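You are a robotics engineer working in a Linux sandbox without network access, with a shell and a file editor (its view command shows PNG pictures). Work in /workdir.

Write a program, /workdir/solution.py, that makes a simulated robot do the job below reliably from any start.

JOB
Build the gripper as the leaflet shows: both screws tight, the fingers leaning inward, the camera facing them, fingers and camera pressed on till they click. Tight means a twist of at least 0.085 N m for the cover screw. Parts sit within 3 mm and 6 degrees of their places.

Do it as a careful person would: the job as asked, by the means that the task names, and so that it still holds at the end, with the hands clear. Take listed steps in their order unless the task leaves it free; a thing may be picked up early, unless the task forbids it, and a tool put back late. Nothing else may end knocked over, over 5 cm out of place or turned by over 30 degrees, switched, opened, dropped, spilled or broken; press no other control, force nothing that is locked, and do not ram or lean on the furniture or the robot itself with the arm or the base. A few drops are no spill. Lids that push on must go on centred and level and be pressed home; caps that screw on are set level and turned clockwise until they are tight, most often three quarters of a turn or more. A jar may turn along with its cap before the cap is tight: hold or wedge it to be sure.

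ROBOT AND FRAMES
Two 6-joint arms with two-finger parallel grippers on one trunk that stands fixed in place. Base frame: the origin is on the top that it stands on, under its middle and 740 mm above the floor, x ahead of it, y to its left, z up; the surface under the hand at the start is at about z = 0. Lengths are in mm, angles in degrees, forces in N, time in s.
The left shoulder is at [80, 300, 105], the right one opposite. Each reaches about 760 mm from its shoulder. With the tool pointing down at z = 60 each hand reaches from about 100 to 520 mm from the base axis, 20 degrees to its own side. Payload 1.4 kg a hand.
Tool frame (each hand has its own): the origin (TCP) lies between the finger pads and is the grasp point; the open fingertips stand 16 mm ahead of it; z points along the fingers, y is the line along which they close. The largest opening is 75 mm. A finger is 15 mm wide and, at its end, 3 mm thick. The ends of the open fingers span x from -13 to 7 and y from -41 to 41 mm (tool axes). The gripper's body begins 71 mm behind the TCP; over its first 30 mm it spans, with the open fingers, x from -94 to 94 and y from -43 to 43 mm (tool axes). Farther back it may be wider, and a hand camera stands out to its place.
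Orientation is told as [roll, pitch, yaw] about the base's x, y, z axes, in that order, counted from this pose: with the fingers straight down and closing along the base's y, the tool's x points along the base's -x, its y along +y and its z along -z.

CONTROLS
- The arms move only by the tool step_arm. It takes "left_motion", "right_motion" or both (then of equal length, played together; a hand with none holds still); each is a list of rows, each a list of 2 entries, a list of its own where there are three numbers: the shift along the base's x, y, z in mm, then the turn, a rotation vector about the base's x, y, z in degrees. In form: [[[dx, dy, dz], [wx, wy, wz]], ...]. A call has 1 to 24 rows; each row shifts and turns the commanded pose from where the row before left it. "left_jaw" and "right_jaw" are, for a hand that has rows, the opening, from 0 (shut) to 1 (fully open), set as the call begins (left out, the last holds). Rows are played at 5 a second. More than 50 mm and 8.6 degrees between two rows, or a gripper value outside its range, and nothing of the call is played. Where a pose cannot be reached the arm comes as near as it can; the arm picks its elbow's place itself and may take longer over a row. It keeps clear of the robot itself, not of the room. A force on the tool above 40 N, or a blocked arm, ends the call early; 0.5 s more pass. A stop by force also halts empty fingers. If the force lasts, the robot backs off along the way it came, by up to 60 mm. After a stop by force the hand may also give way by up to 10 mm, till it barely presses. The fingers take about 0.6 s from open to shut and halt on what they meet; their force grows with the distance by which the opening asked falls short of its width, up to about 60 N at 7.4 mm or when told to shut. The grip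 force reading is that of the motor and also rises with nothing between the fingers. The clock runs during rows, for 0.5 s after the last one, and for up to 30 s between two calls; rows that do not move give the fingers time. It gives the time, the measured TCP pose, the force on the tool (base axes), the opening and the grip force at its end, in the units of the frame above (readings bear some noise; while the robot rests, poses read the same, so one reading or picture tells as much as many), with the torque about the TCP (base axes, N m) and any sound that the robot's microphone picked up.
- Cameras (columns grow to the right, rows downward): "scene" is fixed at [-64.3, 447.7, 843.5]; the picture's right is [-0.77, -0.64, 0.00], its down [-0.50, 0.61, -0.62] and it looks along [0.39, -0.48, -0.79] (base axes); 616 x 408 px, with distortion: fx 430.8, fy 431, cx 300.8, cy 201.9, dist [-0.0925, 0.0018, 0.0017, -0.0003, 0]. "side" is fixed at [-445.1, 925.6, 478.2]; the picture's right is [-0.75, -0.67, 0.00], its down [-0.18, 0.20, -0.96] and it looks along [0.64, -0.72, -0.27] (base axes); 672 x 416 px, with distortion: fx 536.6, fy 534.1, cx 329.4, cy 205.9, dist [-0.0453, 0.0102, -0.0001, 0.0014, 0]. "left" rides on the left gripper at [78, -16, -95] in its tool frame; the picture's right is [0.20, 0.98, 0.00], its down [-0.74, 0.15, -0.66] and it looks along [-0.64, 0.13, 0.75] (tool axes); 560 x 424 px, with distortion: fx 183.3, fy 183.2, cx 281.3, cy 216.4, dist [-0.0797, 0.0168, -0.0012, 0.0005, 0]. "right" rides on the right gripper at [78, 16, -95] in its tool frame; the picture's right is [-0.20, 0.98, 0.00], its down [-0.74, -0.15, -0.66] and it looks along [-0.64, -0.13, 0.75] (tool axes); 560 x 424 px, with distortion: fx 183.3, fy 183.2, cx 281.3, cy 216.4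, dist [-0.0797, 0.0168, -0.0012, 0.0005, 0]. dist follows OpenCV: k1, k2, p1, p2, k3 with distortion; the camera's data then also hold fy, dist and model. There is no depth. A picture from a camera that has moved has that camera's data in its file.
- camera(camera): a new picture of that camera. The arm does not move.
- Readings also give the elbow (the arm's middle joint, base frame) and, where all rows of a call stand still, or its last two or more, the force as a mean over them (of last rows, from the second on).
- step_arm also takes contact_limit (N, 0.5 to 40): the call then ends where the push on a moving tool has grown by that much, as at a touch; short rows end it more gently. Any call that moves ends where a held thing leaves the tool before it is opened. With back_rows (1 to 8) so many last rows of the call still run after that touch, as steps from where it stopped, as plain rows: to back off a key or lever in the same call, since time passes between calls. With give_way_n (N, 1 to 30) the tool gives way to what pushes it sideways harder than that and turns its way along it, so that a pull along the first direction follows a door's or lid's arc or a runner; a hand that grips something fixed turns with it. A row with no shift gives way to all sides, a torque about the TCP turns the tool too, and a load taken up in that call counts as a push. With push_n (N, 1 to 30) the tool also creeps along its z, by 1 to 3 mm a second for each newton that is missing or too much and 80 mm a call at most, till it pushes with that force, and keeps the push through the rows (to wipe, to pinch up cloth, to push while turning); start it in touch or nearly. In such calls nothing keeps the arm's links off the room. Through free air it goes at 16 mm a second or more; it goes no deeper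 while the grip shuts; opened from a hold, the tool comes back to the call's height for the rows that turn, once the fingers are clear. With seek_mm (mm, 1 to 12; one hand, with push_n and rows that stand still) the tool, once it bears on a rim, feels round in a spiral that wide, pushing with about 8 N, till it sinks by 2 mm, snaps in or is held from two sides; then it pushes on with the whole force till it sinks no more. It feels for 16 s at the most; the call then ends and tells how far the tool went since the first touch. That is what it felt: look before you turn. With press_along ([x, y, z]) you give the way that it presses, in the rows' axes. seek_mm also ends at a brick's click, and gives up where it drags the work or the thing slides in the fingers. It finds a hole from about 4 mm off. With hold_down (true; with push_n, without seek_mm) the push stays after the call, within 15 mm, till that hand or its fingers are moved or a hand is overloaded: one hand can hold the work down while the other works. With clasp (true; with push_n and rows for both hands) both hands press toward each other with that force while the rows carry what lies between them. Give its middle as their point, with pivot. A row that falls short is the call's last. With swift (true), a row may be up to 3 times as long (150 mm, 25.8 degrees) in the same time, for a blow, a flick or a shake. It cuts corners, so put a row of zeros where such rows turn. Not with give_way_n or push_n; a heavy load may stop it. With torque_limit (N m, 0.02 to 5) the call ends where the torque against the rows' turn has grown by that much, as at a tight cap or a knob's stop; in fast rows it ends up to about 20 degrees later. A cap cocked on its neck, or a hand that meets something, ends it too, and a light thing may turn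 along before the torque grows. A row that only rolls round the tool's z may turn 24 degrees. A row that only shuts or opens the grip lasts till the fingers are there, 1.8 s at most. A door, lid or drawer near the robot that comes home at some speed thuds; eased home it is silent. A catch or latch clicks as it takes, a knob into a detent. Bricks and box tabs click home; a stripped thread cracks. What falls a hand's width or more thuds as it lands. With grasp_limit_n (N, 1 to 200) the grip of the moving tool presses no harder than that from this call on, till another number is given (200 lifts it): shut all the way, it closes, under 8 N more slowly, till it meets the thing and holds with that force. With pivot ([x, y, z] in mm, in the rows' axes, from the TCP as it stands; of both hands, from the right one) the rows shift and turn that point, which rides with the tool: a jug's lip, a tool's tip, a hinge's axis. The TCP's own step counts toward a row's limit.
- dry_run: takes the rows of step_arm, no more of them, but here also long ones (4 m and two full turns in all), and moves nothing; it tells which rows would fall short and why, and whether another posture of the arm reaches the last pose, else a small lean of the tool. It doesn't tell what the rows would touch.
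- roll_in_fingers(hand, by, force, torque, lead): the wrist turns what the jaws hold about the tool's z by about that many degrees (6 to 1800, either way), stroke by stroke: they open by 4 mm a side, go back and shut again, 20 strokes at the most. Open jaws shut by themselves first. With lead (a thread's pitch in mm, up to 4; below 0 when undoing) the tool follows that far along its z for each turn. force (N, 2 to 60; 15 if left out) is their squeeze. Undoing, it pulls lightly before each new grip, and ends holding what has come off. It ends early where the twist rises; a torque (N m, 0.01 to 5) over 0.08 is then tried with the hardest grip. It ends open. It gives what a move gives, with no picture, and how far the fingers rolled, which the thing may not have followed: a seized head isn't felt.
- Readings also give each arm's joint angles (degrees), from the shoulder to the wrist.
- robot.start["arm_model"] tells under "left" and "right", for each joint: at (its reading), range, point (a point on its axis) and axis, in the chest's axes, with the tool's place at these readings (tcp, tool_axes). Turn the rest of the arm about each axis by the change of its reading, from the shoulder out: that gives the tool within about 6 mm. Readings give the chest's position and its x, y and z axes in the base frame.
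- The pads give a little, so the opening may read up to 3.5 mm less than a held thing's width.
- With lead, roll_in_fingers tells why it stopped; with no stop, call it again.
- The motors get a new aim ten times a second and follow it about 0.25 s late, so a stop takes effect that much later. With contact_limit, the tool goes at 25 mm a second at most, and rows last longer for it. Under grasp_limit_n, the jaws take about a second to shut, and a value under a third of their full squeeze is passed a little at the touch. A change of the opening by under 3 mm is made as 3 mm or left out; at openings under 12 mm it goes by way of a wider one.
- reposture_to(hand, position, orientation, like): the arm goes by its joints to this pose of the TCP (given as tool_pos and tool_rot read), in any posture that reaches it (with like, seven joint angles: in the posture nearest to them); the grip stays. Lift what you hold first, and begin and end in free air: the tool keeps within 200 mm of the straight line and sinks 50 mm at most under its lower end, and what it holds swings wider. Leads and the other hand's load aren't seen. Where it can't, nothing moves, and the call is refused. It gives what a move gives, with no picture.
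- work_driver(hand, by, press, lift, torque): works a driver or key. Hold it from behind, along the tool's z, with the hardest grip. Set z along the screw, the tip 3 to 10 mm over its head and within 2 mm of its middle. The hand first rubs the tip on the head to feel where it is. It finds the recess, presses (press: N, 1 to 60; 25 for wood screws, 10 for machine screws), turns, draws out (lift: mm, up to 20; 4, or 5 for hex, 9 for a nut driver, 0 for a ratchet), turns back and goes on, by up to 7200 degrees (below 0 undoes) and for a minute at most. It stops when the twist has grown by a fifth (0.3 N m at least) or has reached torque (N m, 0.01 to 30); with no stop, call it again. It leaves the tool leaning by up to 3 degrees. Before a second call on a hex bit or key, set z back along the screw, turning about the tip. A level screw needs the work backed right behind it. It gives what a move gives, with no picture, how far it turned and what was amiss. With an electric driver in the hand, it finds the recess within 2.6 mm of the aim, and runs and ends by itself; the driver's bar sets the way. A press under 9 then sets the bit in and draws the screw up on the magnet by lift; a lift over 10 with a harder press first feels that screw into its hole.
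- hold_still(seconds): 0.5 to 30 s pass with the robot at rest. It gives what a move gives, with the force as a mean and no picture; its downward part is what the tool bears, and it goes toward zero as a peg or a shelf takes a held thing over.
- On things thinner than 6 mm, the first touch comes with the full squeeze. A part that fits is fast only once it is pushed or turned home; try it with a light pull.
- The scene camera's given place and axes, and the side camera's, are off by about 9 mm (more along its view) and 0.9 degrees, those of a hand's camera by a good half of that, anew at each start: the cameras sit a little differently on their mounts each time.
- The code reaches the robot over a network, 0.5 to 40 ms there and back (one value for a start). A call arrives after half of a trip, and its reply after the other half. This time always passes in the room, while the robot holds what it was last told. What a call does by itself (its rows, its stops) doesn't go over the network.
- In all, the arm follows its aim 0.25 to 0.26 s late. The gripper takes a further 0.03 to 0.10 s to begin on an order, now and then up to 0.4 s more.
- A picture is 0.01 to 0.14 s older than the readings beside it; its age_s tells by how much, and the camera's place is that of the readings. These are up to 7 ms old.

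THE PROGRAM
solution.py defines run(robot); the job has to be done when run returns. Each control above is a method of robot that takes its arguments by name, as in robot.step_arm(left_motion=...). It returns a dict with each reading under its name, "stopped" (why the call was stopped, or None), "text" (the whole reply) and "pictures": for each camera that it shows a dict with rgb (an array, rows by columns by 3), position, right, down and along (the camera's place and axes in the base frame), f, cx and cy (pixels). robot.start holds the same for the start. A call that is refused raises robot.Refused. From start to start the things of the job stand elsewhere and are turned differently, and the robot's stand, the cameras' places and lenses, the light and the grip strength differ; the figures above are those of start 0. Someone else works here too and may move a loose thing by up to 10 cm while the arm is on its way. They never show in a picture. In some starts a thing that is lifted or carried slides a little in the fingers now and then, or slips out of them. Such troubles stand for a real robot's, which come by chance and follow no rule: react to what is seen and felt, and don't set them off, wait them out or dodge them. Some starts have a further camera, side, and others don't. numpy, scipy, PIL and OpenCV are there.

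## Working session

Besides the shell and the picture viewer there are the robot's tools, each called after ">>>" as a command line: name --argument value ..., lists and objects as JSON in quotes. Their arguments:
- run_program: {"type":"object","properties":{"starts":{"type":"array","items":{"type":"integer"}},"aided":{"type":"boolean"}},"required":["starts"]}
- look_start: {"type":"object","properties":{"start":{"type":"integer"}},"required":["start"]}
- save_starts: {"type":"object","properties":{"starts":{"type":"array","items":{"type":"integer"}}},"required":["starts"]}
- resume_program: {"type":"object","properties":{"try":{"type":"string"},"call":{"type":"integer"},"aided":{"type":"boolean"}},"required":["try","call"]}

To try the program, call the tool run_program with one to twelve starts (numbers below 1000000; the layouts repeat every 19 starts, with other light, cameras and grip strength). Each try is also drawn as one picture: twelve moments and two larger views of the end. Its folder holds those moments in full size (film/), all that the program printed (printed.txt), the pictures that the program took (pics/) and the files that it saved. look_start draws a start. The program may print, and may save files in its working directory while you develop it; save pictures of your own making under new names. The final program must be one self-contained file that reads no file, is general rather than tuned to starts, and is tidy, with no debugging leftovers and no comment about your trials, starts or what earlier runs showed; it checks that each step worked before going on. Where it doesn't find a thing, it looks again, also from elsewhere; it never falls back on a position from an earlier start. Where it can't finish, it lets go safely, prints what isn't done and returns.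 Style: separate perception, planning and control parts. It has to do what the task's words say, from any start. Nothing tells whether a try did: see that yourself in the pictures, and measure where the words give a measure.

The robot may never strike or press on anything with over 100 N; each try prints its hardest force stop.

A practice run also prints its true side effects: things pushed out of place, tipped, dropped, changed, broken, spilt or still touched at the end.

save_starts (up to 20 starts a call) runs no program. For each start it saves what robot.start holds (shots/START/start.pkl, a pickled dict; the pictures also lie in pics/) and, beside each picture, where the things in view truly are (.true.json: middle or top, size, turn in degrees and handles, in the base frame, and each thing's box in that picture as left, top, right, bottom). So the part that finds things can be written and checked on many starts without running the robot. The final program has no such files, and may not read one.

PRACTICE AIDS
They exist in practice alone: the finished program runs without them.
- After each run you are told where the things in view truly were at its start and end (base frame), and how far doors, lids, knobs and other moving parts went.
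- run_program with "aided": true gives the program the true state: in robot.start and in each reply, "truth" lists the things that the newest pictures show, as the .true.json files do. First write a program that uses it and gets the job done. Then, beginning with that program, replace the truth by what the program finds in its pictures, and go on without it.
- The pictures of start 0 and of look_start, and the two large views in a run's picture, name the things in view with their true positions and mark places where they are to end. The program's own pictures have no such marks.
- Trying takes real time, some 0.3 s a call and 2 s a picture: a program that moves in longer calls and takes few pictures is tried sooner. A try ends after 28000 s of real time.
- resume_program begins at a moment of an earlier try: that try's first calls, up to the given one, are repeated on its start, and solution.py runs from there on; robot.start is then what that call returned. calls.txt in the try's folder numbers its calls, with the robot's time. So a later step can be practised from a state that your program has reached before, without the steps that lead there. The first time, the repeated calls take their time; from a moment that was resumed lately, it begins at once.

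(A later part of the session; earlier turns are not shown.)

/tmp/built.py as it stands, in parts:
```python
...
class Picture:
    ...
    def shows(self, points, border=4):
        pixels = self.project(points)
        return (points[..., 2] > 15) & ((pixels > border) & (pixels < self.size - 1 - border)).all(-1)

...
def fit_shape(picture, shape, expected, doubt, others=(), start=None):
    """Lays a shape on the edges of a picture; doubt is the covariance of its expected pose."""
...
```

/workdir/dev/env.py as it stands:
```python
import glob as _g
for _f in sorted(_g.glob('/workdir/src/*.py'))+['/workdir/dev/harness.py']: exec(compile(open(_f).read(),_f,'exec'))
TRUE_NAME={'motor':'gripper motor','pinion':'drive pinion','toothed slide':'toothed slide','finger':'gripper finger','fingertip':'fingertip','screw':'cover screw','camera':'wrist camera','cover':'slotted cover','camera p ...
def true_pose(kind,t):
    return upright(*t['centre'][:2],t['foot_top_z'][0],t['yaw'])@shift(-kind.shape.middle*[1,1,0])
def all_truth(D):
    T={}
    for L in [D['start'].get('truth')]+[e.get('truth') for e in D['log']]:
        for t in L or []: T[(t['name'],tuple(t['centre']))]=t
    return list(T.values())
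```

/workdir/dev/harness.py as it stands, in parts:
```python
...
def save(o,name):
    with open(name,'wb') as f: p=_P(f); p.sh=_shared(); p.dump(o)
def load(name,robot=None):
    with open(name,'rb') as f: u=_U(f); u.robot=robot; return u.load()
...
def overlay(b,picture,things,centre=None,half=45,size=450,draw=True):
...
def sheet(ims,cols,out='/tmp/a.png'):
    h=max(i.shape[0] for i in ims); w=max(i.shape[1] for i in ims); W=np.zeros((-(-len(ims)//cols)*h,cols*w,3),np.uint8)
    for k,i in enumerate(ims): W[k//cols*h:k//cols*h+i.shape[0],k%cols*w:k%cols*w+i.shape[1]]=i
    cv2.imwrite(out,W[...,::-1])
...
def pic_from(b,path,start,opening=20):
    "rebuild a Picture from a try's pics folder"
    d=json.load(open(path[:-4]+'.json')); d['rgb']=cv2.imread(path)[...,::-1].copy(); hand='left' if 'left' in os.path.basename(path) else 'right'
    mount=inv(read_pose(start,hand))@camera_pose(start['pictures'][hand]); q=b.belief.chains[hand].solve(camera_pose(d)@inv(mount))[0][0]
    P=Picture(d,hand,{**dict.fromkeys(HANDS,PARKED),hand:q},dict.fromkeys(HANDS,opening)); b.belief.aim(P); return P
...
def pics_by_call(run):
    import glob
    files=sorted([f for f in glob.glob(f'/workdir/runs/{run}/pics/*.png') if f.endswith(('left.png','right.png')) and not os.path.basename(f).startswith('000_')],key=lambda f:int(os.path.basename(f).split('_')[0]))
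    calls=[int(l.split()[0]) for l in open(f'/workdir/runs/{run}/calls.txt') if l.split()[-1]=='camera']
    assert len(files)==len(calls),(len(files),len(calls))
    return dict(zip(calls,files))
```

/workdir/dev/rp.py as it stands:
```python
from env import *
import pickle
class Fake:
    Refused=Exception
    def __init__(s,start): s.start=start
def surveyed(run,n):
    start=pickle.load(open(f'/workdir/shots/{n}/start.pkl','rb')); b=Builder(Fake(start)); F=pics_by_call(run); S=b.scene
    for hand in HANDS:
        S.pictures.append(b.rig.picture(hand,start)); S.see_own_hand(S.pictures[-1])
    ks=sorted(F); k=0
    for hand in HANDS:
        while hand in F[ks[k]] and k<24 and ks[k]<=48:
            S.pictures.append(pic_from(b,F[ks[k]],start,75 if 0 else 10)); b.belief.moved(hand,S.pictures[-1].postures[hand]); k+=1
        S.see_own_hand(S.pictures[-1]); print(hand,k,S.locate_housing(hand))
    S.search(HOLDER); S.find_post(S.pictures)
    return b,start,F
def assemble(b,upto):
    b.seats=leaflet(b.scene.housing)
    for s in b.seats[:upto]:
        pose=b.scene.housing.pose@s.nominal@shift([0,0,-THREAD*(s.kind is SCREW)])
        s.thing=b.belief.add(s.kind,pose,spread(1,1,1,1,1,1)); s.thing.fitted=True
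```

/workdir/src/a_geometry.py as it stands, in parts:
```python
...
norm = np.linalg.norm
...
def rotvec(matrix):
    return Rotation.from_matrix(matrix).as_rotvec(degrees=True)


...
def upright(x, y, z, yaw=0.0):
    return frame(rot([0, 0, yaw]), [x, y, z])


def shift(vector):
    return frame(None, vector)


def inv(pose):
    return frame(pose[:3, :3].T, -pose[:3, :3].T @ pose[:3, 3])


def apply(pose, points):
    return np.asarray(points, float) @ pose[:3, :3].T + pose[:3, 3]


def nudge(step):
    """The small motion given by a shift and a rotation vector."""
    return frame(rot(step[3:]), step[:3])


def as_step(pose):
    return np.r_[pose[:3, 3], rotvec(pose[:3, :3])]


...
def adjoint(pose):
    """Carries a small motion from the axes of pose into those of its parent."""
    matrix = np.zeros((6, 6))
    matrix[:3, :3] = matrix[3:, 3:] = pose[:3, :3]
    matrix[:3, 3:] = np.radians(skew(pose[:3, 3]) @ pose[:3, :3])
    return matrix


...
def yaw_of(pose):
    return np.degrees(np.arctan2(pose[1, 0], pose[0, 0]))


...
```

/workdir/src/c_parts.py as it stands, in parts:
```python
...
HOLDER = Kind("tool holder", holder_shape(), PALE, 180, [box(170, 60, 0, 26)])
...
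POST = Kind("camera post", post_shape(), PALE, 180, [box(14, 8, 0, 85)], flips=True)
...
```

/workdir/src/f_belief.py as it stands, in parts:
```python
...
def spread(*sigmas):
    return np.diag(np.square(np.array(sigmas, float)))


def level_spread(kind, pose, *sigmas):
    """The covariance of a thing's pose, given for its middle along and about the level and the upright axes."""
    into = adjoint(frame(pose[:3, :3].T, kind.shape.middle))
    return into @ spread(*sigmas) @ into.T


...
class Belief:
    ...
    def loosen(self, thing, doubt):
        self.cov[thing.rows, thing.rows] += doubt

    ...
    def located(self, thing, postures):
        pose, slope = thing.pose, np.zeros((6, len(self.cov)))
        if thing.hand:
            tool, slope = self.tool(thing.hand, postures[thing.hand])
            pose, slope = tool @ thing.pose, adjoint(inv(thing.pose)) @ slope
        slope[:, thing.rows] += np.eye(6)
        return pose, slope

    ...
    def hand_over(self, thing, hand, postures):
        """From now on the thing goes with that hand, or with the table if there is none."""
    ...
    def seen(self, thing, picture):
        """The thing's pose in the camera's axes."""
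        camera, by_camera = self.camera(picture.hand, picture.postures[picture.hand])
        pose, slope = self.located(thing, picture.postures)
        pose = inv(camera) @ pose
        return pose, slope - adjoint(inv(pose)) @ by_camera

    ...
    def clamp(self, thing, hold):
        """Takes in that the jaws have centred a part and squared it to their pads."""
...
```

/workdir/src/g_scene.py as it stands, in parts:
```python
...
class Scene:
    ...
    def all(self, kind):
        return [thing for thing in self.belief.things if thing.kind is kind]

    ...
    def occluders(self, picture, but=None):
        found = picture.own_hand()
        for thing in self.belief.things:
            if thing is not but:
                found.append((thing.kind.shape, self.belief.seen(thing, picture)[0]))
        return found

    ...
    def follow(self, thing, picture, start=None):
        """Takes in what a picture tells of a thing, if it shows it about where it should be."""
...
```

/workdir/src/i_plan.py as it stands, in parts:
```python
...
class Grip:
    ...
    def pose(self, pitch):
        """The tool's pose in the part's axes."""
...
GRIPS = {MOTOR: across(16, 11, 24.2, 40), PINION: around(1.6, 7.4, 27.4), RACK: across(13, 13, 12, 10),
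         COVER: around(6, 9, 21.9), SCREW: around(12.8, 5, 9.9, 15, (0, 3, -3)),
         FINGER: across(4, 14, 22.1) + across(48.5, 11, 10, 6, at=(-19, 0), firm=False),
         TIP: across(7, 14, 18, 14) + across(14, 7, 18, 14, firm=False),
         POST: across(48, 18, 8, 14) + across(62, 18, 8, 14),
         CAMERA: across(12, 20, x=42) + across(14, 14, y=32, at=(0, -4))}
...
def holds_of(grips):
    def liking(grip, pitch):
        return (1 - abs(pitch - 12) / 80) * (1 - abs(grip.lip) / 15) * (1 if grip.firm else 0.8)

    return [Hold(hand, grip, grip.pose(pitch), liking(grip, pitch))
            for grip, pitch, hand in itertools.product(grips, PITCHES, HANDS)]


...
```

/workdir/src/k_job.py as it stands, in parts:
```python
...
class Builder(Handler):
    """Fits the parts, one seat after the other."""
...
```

View /tmp/a.png

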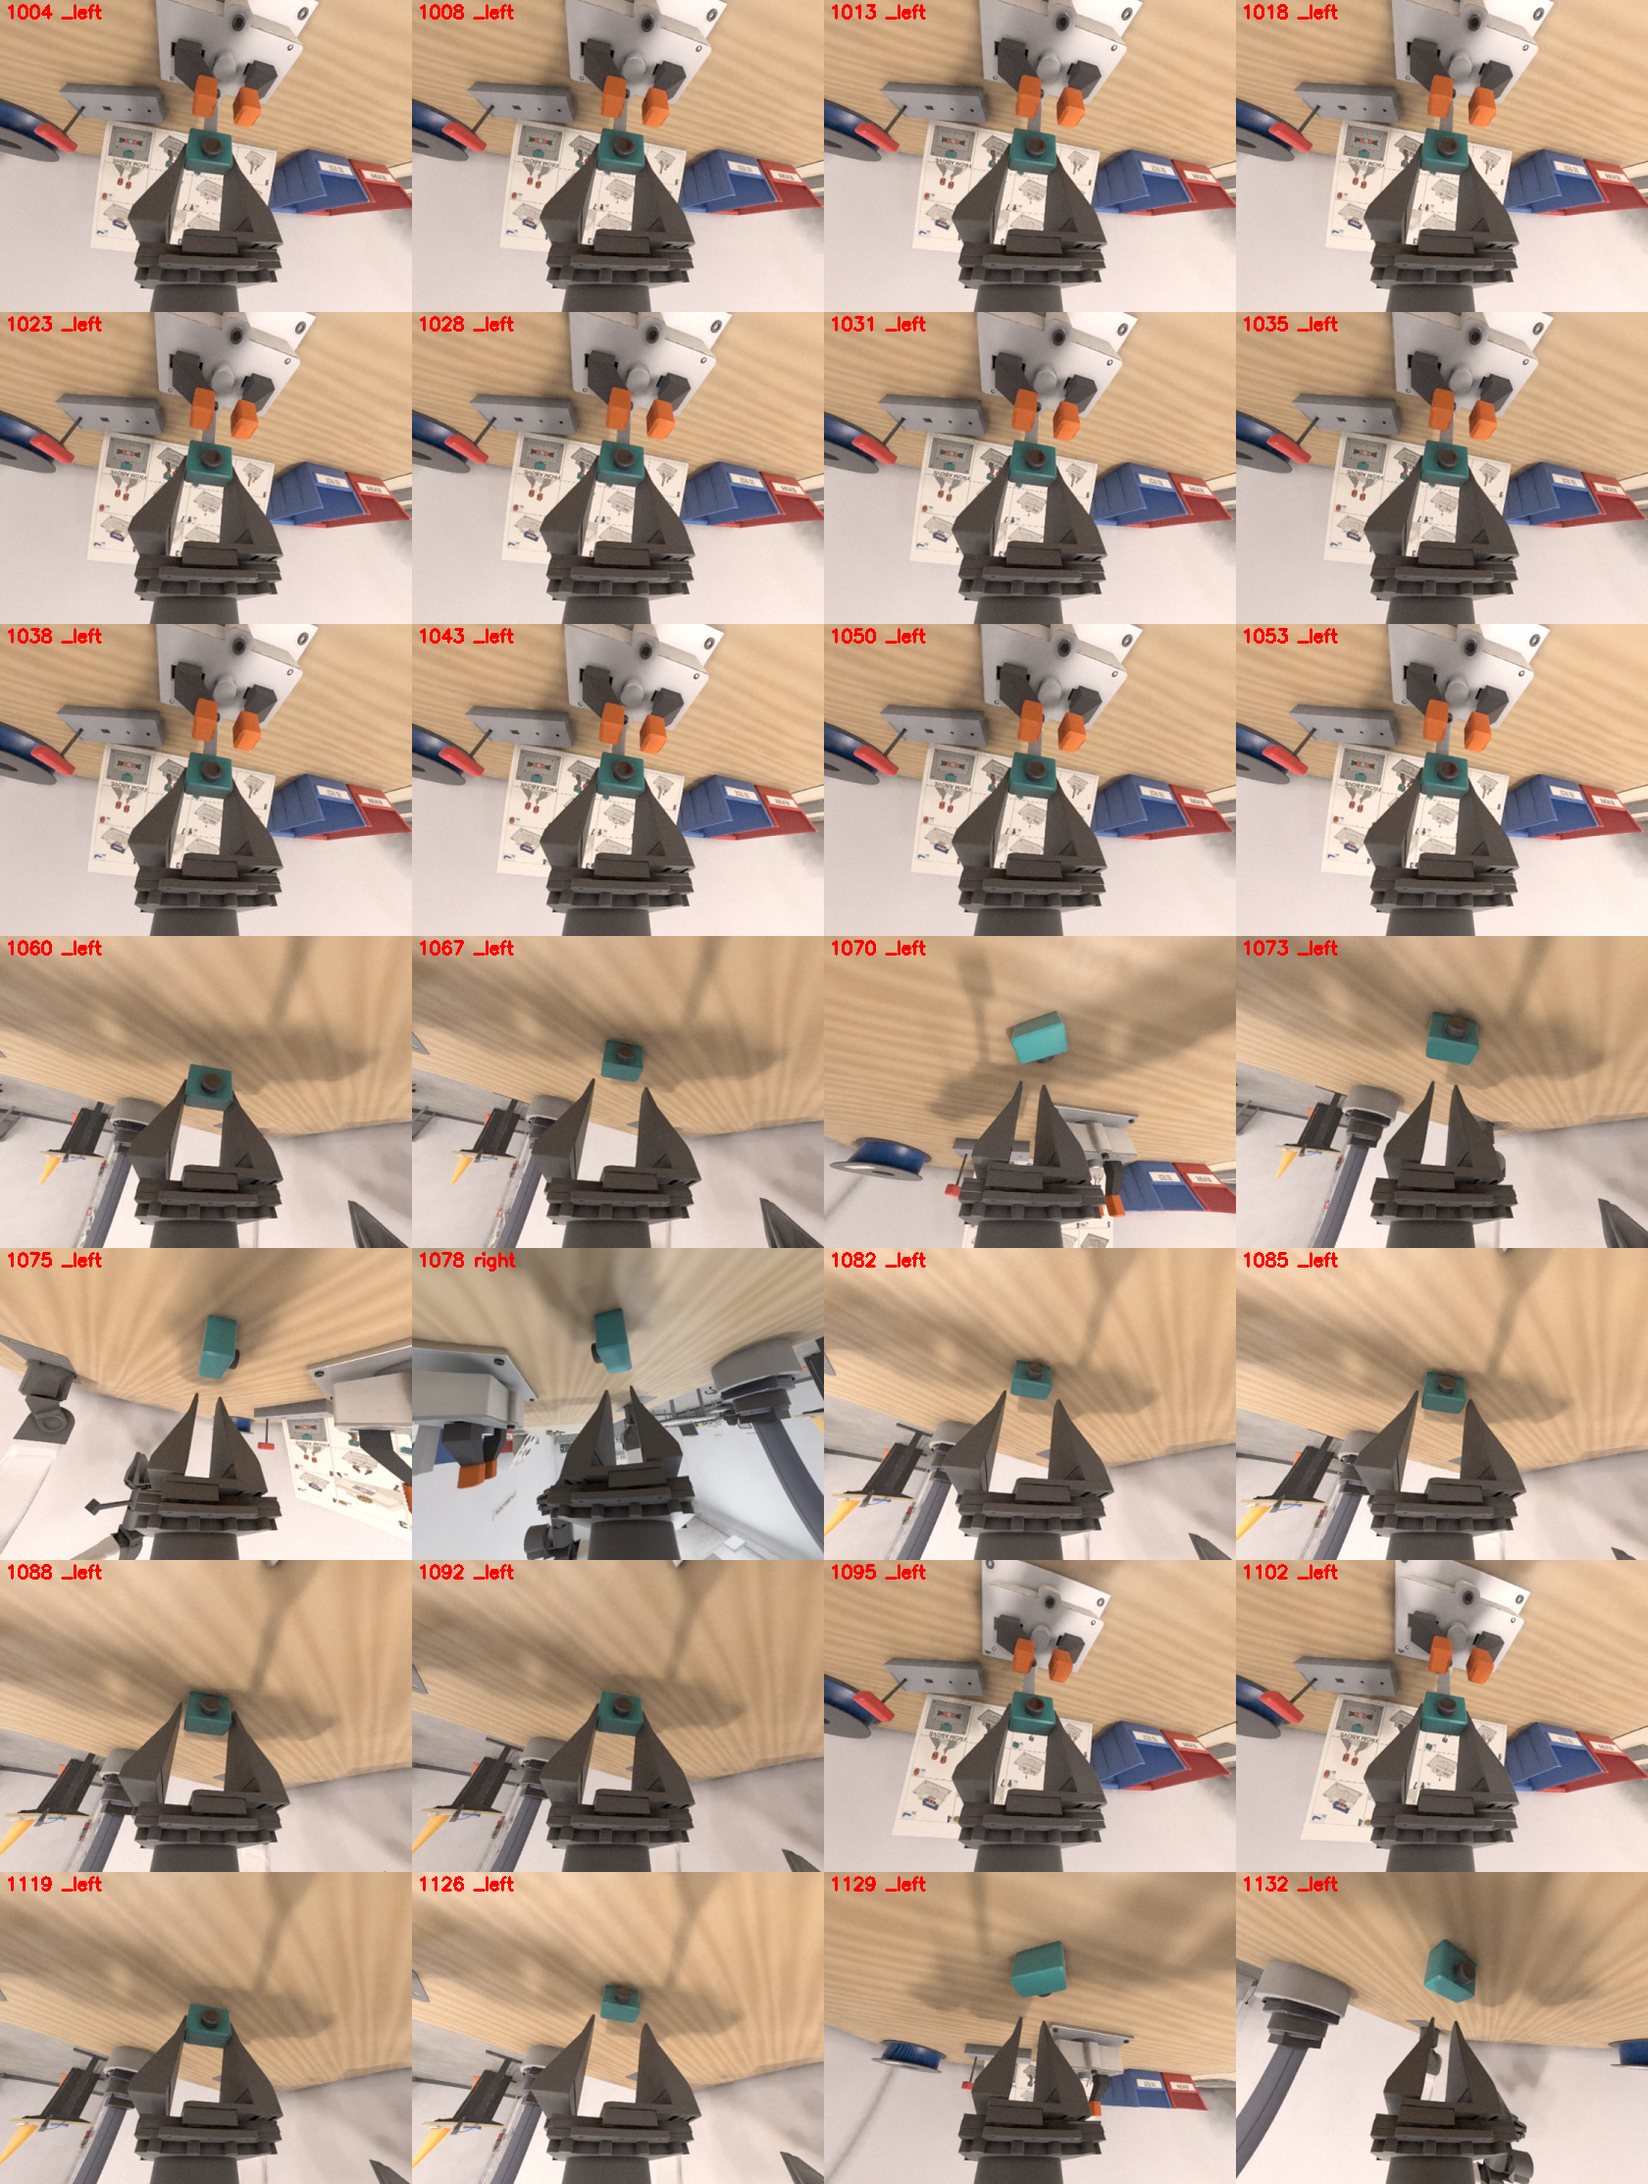

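```bash
cd /workdir/dev; cat > t54.py <<'EOF'
exec(open('t53.py').read().split('for k in (641')[0])
ims=[]
for k in (641,643):
  P=pic_from(b,F[k],start,6.8)
  e,sl=B.seen(t,P); doubt=sl@B.cov@sl.T; others=S.occluders(P,t); f0=fit_shape(P,POST.shape,e,doubt,others); log('stay',f0.agreement,f0.score)
  into=adjoint(inv(t.pose)@shift([0,0,8]))
  for sig in ((4,.3,4,2,10,4),(4,.3,4,.5,10,.5)):
    slide=into@spread(*sig)@into.T
    for turn in (0,12,-12,6,-6):
        f=fit_shape(P,POST.shape,e,doubt+slide,others,e@nudge(into@[0,0,0,0,turn,0]))
        m=shift([0,0,-8])@t.pose@inv(e)@f.pose@inv(t.pose)@shift([0,0,8])
        log(k,turn,f.agreement,f.score,as_step(m),'part',as_step(inv(e)@f.pose))
EOF
python t54.py | tail -22
cat > t56.py <<'EOF'
from rp import *
b,start,F=surveyed('045_start205',205); assemble(b,11); save((b.scene,b.seats),'/tmp/s205.pkl')
S=b.scene; B=b.belief; t=S.all(POST)[0]; H=S.housing
ims=[]
def see(k,op,*things):
    P=pic_from(b,F[k],start,op); fs=[S.follow(x,P) for x in things]; return P,[f and (f.agreement,f.score) for f in fs]
def tilt(P): return rotvec(P[:3,:3]@upright(0,0,0,yaw_of(P))[:3,:3].T)[:2]
B.loosen(t,level_spread(POST,t.pose,2,2,0,0,0,3))
for k,op in ((735,28),(738,28),(741,28),(747,28)):
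    P,fs=see(k,op,H,t); log(k,fs,t.middle,yaw_of(t.pose),tilt(t.pose),np.sqrt(np.diag(B.cov[t.rows,t.rows]))); ims.append(overlay(b,P,[t],half=60))
B.hand_over(t,'right',P.postures)
holds=[h for h in holds_of(GRIPS[POST]) if h.hand=='right']; hold=min(holds,key=lambda h:norm(as_step(h.pose@t.pose))); log(hold.grip,hold.grip.base[2,3],as_step(hold.pose@t.pose))
B.clamp(t,hold); log(as_step(hold.pose@t.pose),np.sqrt(np.diag(B.cov[t.rows,t.rows])))
for k in (751,753,760,766,769,772,777,783,791,799,807,815,823,827,835,843,848,870,877):
    P,fs=see(k,13,*([H,t] if k>751 else [t])); R=inv(H.pose@shift([0,53,52]))@B.located(t,P.postures)[0]
    log(k,fs,as_step(hold.pose@t.pose),'foot',R[:3,3],tilt(R),np.sqrt(np.diag(B.cov[t.rows,t.rows]))); 
    if k in (751,753,766,827,835,877): ims.append(overlay(b,P,[t,H],half=60))
sheet(ims[-8:],4)
EOF
python t56.py
```

```text
stay 0.56 0.31
641 0 0.65 0.47 [-2.88 -1.16 -3.80 -3.12 -3.73 -4.43] part [3.71 -1.39 4.80 -0.28 -3.73 5.41]
641 12 0.69 0.38 [1.26 -1.13 0.10 -2.35 10.50 -5.36] part [-11.34 -3.24 0.38 -1.45 10.50 5.67]
641 -12 0.64 0.46 [-1.04 -1.07 -1.00 -3.32 -8.68 -4.68] part [8.94 -1.04 1.89 -0.27 -8.68 5.73]
641 6 0.74 0.55 [-7.69 -0.74 -8.06 -2.33 11.95 -5.50] part [-10.74 -3.03 12.64 -1.56 11.95 5.77]
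641 -6 0.64 0.46 [-0.68 -1.14 -1.37 -3.37 -8.97 -4.65] part [8.71 -1.05 1.99 -0.22 -8.97 5.74]
641 0 0.60 0.41 [-3.73 -0.56 4.03 0.17 8.43 -0.66] part [-3.04 -1.15 -0.04 -0.54 8.43 0.42]
641 12 0.56 0.41 [-3.77 -0.55 4.08 0.18 8.49 -0.67] part [-3.03 -1.15 -0.06 -0.55 8.49 0.42]
641 -12 0.83 0.57 [-6.90 0.04 5.36 0.00 -1.96 0.03] part [10.72 0.06 0.02 0.02 -1.96 -0.02]
641 6 0.60 0.40 [-3.34 -0.56 3.67 0.26 7.64 -0.46] part [-2.78 -1.06 -0.13 -0.49 7.64 0.21]
641 -6 0.82 0.56 [-6.45 0.00 4.81 -0.01 -2.49 -0.03] part [10.56 -0.01 0.19 -0.01 -2.49 0.03]
stay 0.49 0.42
643 0 0.63 0.61 [-7.25 -0.38 0.64 -1.31 2.45 -2.08] part [3.64 -0.74 4.08 -0.25 2.45 2.45]
643 12 0.70 0.50 [1.99 -1.41 -1.28 -3.00 2.31 -4.37] part [-4.66 -1.98 -0.12 -0.33 2.31 5.29]
643 -12 0.71 0.60 [-6.14 -0.16 4.52 -0.89 -2.57 -0.73] part [10.21 0.09 0.23 0.25 -2.57 1.12]
643 6 0.70 0.50 [1.92 -1.40 -1.20 -2.98 2.43 -4.33] part [-4.68 -1.96 -0.13 -0.32 2.43 5.25]
643 -6 0.69 0.60 [-6.12 -0.17 4.49 -0.90 -2.60 -0.71] part [10.21 0.10 0.23 0.27 -2.60 1.11]
643 0 0.74 0.73 [-7.63 -0.19 2.78 -0.32 1.50 -0.72] part [6.20 -0.41 2.57 -0.19 1.50 0.77]
643 12 0.54 0.58 [-3.33 -0.76 3.92 -0.13 11.90 -1.27] part [-6.84 -1.58 0.50 -0.68 11.90 1.08]
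643 -12 0.83 0.80 [-7.39 0.09 5.88 -0.23 -1.00 -0.23] part [10.45 0.12 -0.10 0.04 -1.00 0.32]
643 6 0.54 0.59 [-3.38 -0.79 3.96 -0.16 12.02 -1.27] part [-6.89 -1.58 0.52 -0.65 12.02 1.10]
643 -6 0.83 0.80 [-7.38 0.08 5.87 -0.24 -1.00 -0.23] part [10.44 0.12 -0.09 0.05 -1.00 0.33]
housing left ((0.94,0.85),(0.94,0.77),(0.95,0.74))
left 10 True
housing right ((0.92,0.71),(0.88,0.62),(0.94,0.69))
right 20 True
735 ((0.89,0.79),None) [482.93 -230.10 46.74] -88.96 [0.00 -0.04] [2.40 2.46 0.30 0.48 0.47 3.34]
738 (None,(0.91,0.64)) [484.53 -230.10 46.77] -92.07 [-0.07 -0.05] [1.50 1.67 0.29 0.46 0.36 1.00]
741 (None,(0.82,0.60)) [483.94 -230.25 46.87] -93.86 [-0.03 -0.00] [1.43 1.63 0.28 0.45 0.27 0.74]
747 (None,(0.86,0.65)) [483.69 -230.39 46.88] -94.78 [-0.06 0.11] [1.40 1.60 0.28 0.44 0.23 0.60]
G(90,w14,lip0) 62.00 [0.11 -1.74 0.18 -0.25 -0.04 -2.27]
[-0.06 -1.73 0.18 -0.25 0.00 -0.00] [0.32 1.28 0.47 0.67 0.20 0.20]
751 ((0.72,0.64)) [-0.11 -1.77 0.22 -0.43 0.01 -0.07] foot [301.37 48.69 -18.29] [-0.56 -0.17] [0.21 0.90 0.40 0.52 0.16 0.20]
SLID 1.17 1.37 [-1.80 -0.22 1.15 2.31 1.90 3.04]
753 (None,(0.93,0.72)) [0.01 -2.90 0.74 -2.32 0.03 -3.69] foot [4.53 -9.25 12.73] [-3.05 -0.07] [0.29 1.93 0.77 1.27 0.28 0.83]
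760 (None,(0.96,0.58)) [-0.02 -2.73 0.60 -2.67 0.14 -3.73] foot [-0.93 -4.10 3.49] [-3.38 0.71] [0.23 1.27 0.46 1.02 0.22 0.75]
766 (None,(0.99,0.62)) [0.01 -2.62 0.51 -3.00 0.16 -3.82] foot [0.61 -5.04 3.90] [-3.83 0.48] [0.20 1.07 0.37 0.89 0.19 0.68]
769 (None,(0.90,0.62)) [0.02 -2.64 0.47 -3.32 0.19 -3.88] foot [1.47 -4.50 2.59] [-4.14 0.17] [0.19 0.96 0.33 0.79 0.18 0.63]
772 (None,(0.81,0.69)) [0.03 -2.59 0.45 -3.57 0.23 -3.94] foot [1.71 -4.32 3.27] [-4.28 0.67] [0.18 0.90 0.31 0.72 0.16 0.55]
777 (None,(0.86,0.64)) [0.03 -2.54 0.42 -3.71 0.26 -3.96] foot [0.82 -4.56 3.72] [-4.22 0.68] [0.17 0.84 0.28 0.66 0.15 0.52]
783 (None,(0.96,0.74)) [0.02 -2.59 0.42 -3.67 0.24 -4.00] foot [2.40 -5.41 2.74] [-4.29 0.45] [0.17 0.80 0.28 0.61 0.14 0.46]
791 (None,(0.93,0.69)) [0.03 -2.56 0.41 -3.76 0.25 -4.06] foot [2.45 -4.18 2.22] [-4.47 0.55] [0.17 0.77 0.27 0.58 0.14 0.41]
799 (None,(0.96,0.72)) [0.03 -2.57 0.41 -3.76 0.25 -4.09] foot [1.43 -5.76 1.02] [-4.31 0.52] [0.16 0.74 0.26 0.55 0.13 0.38]
807 (None,(0.80,0.73)) [0.04 -2.48 0.40 -3.90 0.29 -4.12] foot [1.81 -4.71 0.81] [-4.45 0.60] [0.16 0.72 0.25 0.52 0.13 0.36]
815 (None,(0.97,0.60)) [0.05 -2.43 0.38 -3.94 0.29 -4.14] foot [-0.19 -4.65 5.41] [-4.48 0.67] [0.16 0.69 0.24 0.50 0.13 0.36]
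823 (None,(0.97,0.76)) [0.04 -2.46 0.38 -3.90 0.27 -4.14] foot [2.90 -6.66 2.97] [-4.51 0.29] [0.16 0.67 0.24 0.48 0.12 0.34]
SLID 1.16 1.40 [-0.48 -0.12 0.51 0.36 0.53 0.67]
827 (None,(0.89,0.61)) [-0.16 -3.03 0.42 -4.47 0.48 -4.02] foot [0.75 -3.29 2.63] [-4.79 0.89] [0.37 2.02 0.50 1.53 0.31 2.53]
835 (None,(0.96,0.72)) [-0.10 -2.94 0.39 -4.22 0.36 -4.15] foot [0.13 -2.29 1.03] [-0.75 0.19] [0.25 1.51 0.42 1.14 0.23 0.84]
843 (None,(0.96,0.75)) [-0.05 -2.84 0.38 -4.09 0.30 -4.17] foot [2.90 -1.20 3.98] [-0.44 0.24] [0.21 1.29 0.38 0.95 0.20 0.61]
848 (None,(0.97,0.73)) [-0.03 -2.76 0.37 -4.02 0.26 -4.19] foot [0.25 1.31 2.95] [-0.26 0.22] [0.20 1.14 0.36 0.83 0.17 0.50]
870 (None,(0.97,0.74)) [-0.02 -2.70 0.37 -3.96 0.25 -4.21] foot [-0.07 -0.88 3.15] [-0.34 0.16] [0.18 1.05 0.34 0.75 0.16 0.44]
877 ((0.75,0.71),(0.85,0.58)) [-0.04 -2.90 0.43 -3.72 0.22 -4.15] foot [69.46 -198.23 -23.05] [-0.17 0.04] [0.17 0.91 0.32 0.65 0.15 0.40]
```

View /tmp/a.png

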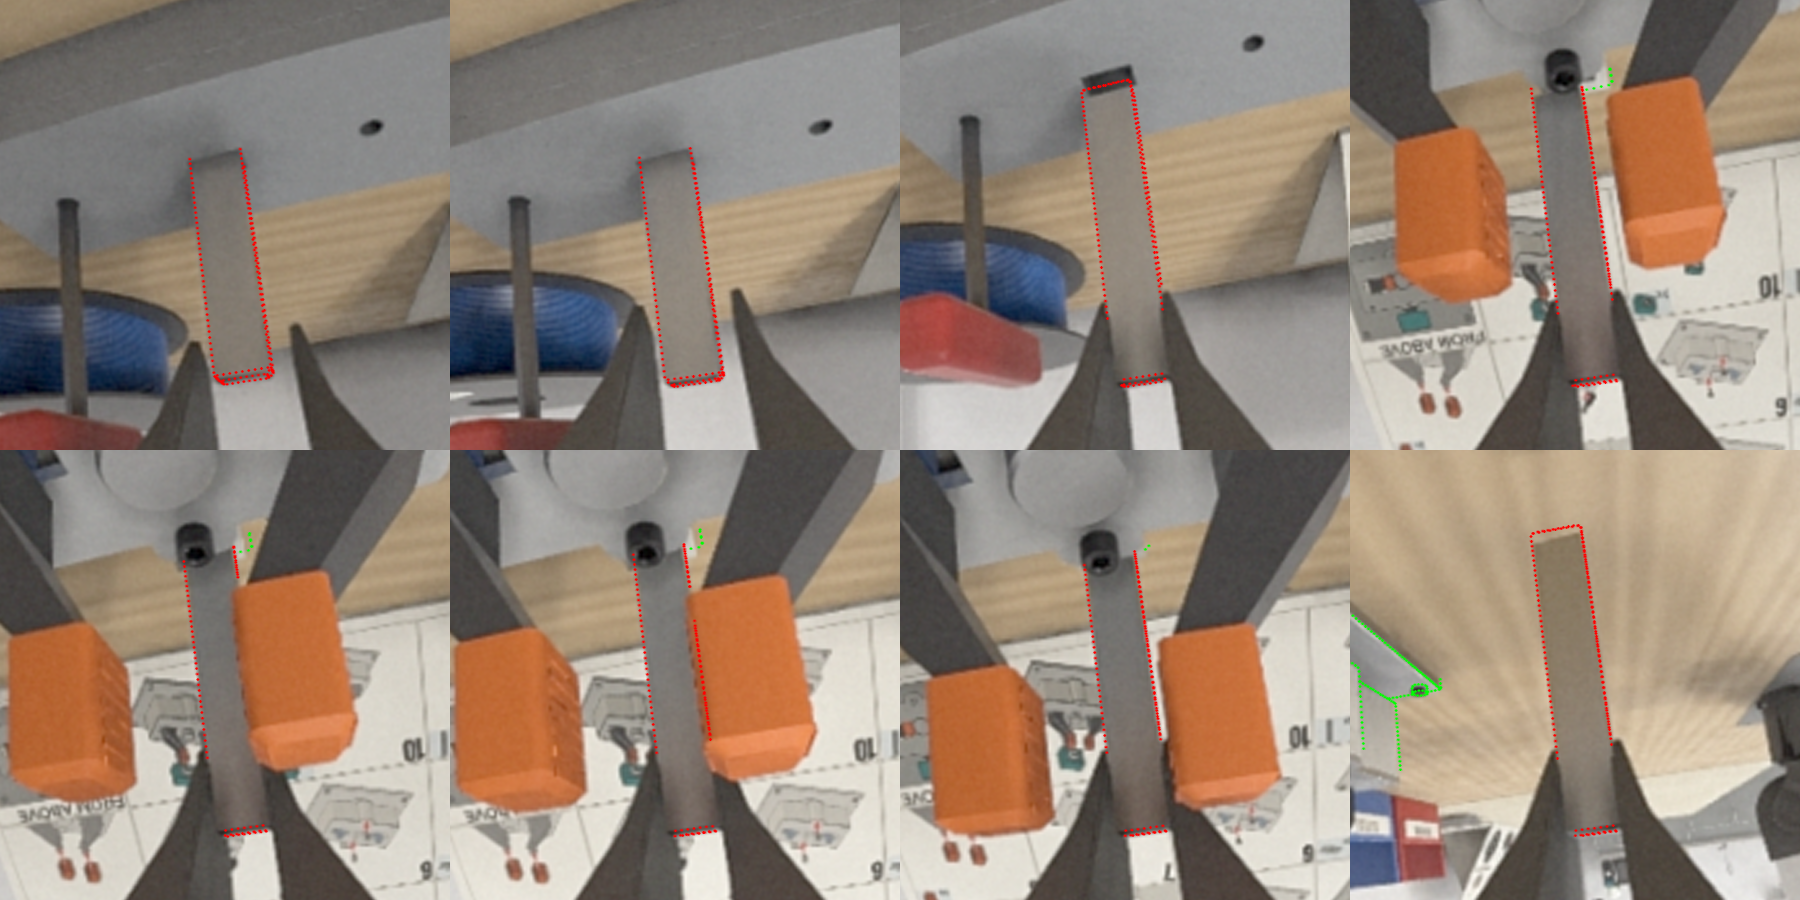

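```bash
cd /workdir/dev; cat > t57.py <<'EOF'
from rp import *
start=pickle.load(open('/workdir/shots/202/start.pkl','rb')); b=Builder(Fake(start)); F=pics_by_call('045_start202')
b.scene,b.seats=load('/tmp/s202.pkl'); b.belief=b.rig.belief=b.scene.belief; S=b.scene; B=b.belief; H=S.housing; T=S.all(HOLDER)[0]
log(T.pose[:3,3],yaw_of(T.pose))
for k in F:
    if not 48<k<830: continue
    P=pic_from(b,F[k],start,20)
    e,sl=B.seen(T,P)
    if not P.shows(apply(e,HOLDER.shape.middle)) or norm(e[:3,3])>330: continue
    into=spread(6,6,2,1,1,2)
    fs=[fit_shape(P,HOLDER.shape,e,into+sl@B.cov@sl.T,S.occluders(P,T),e@shift([x,0,0])) for x in (0,10)]
    f=max(filter(None,fs),key=lambda f:f.quality,default=None)
    if f and f.quality>1.1 and f.bare>.5: log(k,F[k][-9:-4],f.quality,as_step(inv(e)@f.pose))
EOF
python t57.py
```

```text
[511.30 -34.49 -0.00] 99.52
50 _left 1.18 [-1.00 -2.41 1.23 -0.66 0.17 0.08]
59 _left 1.23 [-2.18 -3.29 0.51 -0.15 0.12 -0.01]
61 _left 1.40 [0.61 -4.17 0.38 -0.34 0.06 0.16]
66 _left 1.39 [0.31 -4.73 0.03 -0.30 0.20 0.04]
72 _left 1.37 [1.38 -3.49 0.47 -0.45 -0.02 0.42]
97 _left 1.36 [-0.79 -1.96 -0.60 -0.38 -0.08 0.05]
99 _left 1.38 [-0.95 -2.33 -0.13 -0.35 -0.06 0.05]
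107 _left 1.40 [1.02 -3.62 0.33 -0.41 -0.05 0.31]
121 _left 1.41 [-0.30 -0.94 1.75 -0.21 0.41 0.12]
127 _left 1.42 [-0.50 -1.16 1.06 -0.22 0.31 0.14]
135 _left 1.42 [0.26 -1.99 1.26 -0.33 0.53 0.16]
330 _left 1.42 [1.64 -2.08 0.08 -0.05 -0.10 0.30]
450 _left 1.43 [1.18 -1.71 -0.50 -0.15 -0.13 0.20]
463 _left 1.42 [-0.82 -0.50 1.55 -0.33 0.32 0.11]
466 _left 1.42 [-0.11 -1.92 1.30 -0.32 0.43 0.23]
479 right 1.41 [1.32 -2.60 -0.20 -0.27 -0.12 0.40]
481 right 1.38 [0.41 -5.67 -0.67 -0.29 0.14 -0.22]
484 right 1.40 [1.30 -5.72 -0.80 -0.35 0.16 -0.10]
488 right 1.40 [0.43 -4.85 -0.12 -0.29 -0.02 0.16]
576 right 1.40 [0.87 -6.15 0.22 -0.51 -0.09 0.07]
578 right 1.42 [0.66 -6.63 -0.01 -0.50 -0.08 -0.03]
581 right 1.38 [1.96 -6.57 0.06 -0.52 -0.02 0.05]
585 right 1.40 [0.23 -6.63 0.74 -0.56 -0.08 -0.09]
616 _left 1.42 [-10.72 -9.83 14.50 -1.47 1.73 -0.04]
618 _left 1.41 [-0.17 -2.33 2.47 -0.67 -0.01 0.33]
623 right 1.42 [-0.38 -1.01 2.11 -0.60 0.02 -0.08]
630 _left 1.44 [-12.30 -3.16 3.11 -0.23 0.62 -0.22]
637 _left 1.28 [6.33 -3.77 2.27 -0.41 0.51 -0.06]
641 _left 1.43 [-11.57 -3.43 3.02 -0.23 0.60 -0.12]
650 _left 1.37 [-12.19 -1.03 1.22 -0.71 0.64 0.20]
658 _left 1.36 [-11.16 -0.36 0.71 -0.58 0.41 0.29]
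666 _left 1.38 [-11.03 -0.62 0.15 -0.59 0.34 0.36]
674 _left 1.38 [-9.54 -1.32 -0.86 -0.57 0.19 0.52]
682 _left 1.35 [-8.22 -2.78 -0.80 -0.40 0.23 0.75]
690 _left 1.32 [-9.43 -0.07 -2.11 -0.20 -0.11 0.17]
698 _left 1.39 [-7.72 -0.99 -2.03 -0.36 -0.13 0.27]
706 _left 1.38 [-7.21 -2.04 -2.63 -0.48 -0.21 0.57]
714 _left 1.33 [-7.52 -2.47 -2.21 -0.24 0.03 0.52]
722 _left 1.35 [-5.74 -1.59 -3.90 -0.31 -0.26 0.66]
730 _left 1.34 [-6.62 -1.04 -3.25 -0.18 -0.16 0.65]
738 _left 1.34 [-6.91 -0.76 -3.93 0.01 -0.13 0.34]
746 _left 1.31 [-5.95 0.11 -4.81 0.30 -0.32 0.29]
754 _left 1.32 [-5.94 0.23 -4.78 0.12 -0.31 0.50]
762 _left 1.35 [-5.77 -0.39 -5.23 0.04 -0.32 0.48]
770 _left 1.32 [-4.74 0.17 -4.82 0.02 -0.43 0.54]
778 _left 1.35 [-5.87 -1.05 -4.60 -0.19 -0.33 0.71]
786 _left 1.36 [-5.47 -0.99 -5.31 -0.14 -0.27 0.65]
798 _left 1.39 [-8.64 1.35 1.53 0.22 0.45 -0.03]
804 _left 1.36 [-9.64 -1.06 1.94 -0.24 0.27 -0.23]
806 _left 1.11 [-5.15 0.67 5.49 -0.74 -0.57 0.53]
809 _left 1.39 [-9.59 -3.73 1.35 -0.57 0.21 -0.10]
811 _left 1.41 [-9.09 -1.80 0.05 0.09 -0.13 -0.07]
818 right 1.39 [-7.94 -2.73 1.07 -0.24 -0.33 -0.22]
820 right 1.37 [-7.23 -2.78 1.09 -0.35 -0.22 -0.30]
825 right 1.39 [-7.88 -3.18 1.14 -0.41 -0.45 -0.08]
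829 right 1.38 [-8.30 -2.60 1.47 -0.31 -0.38 -0.22]
```

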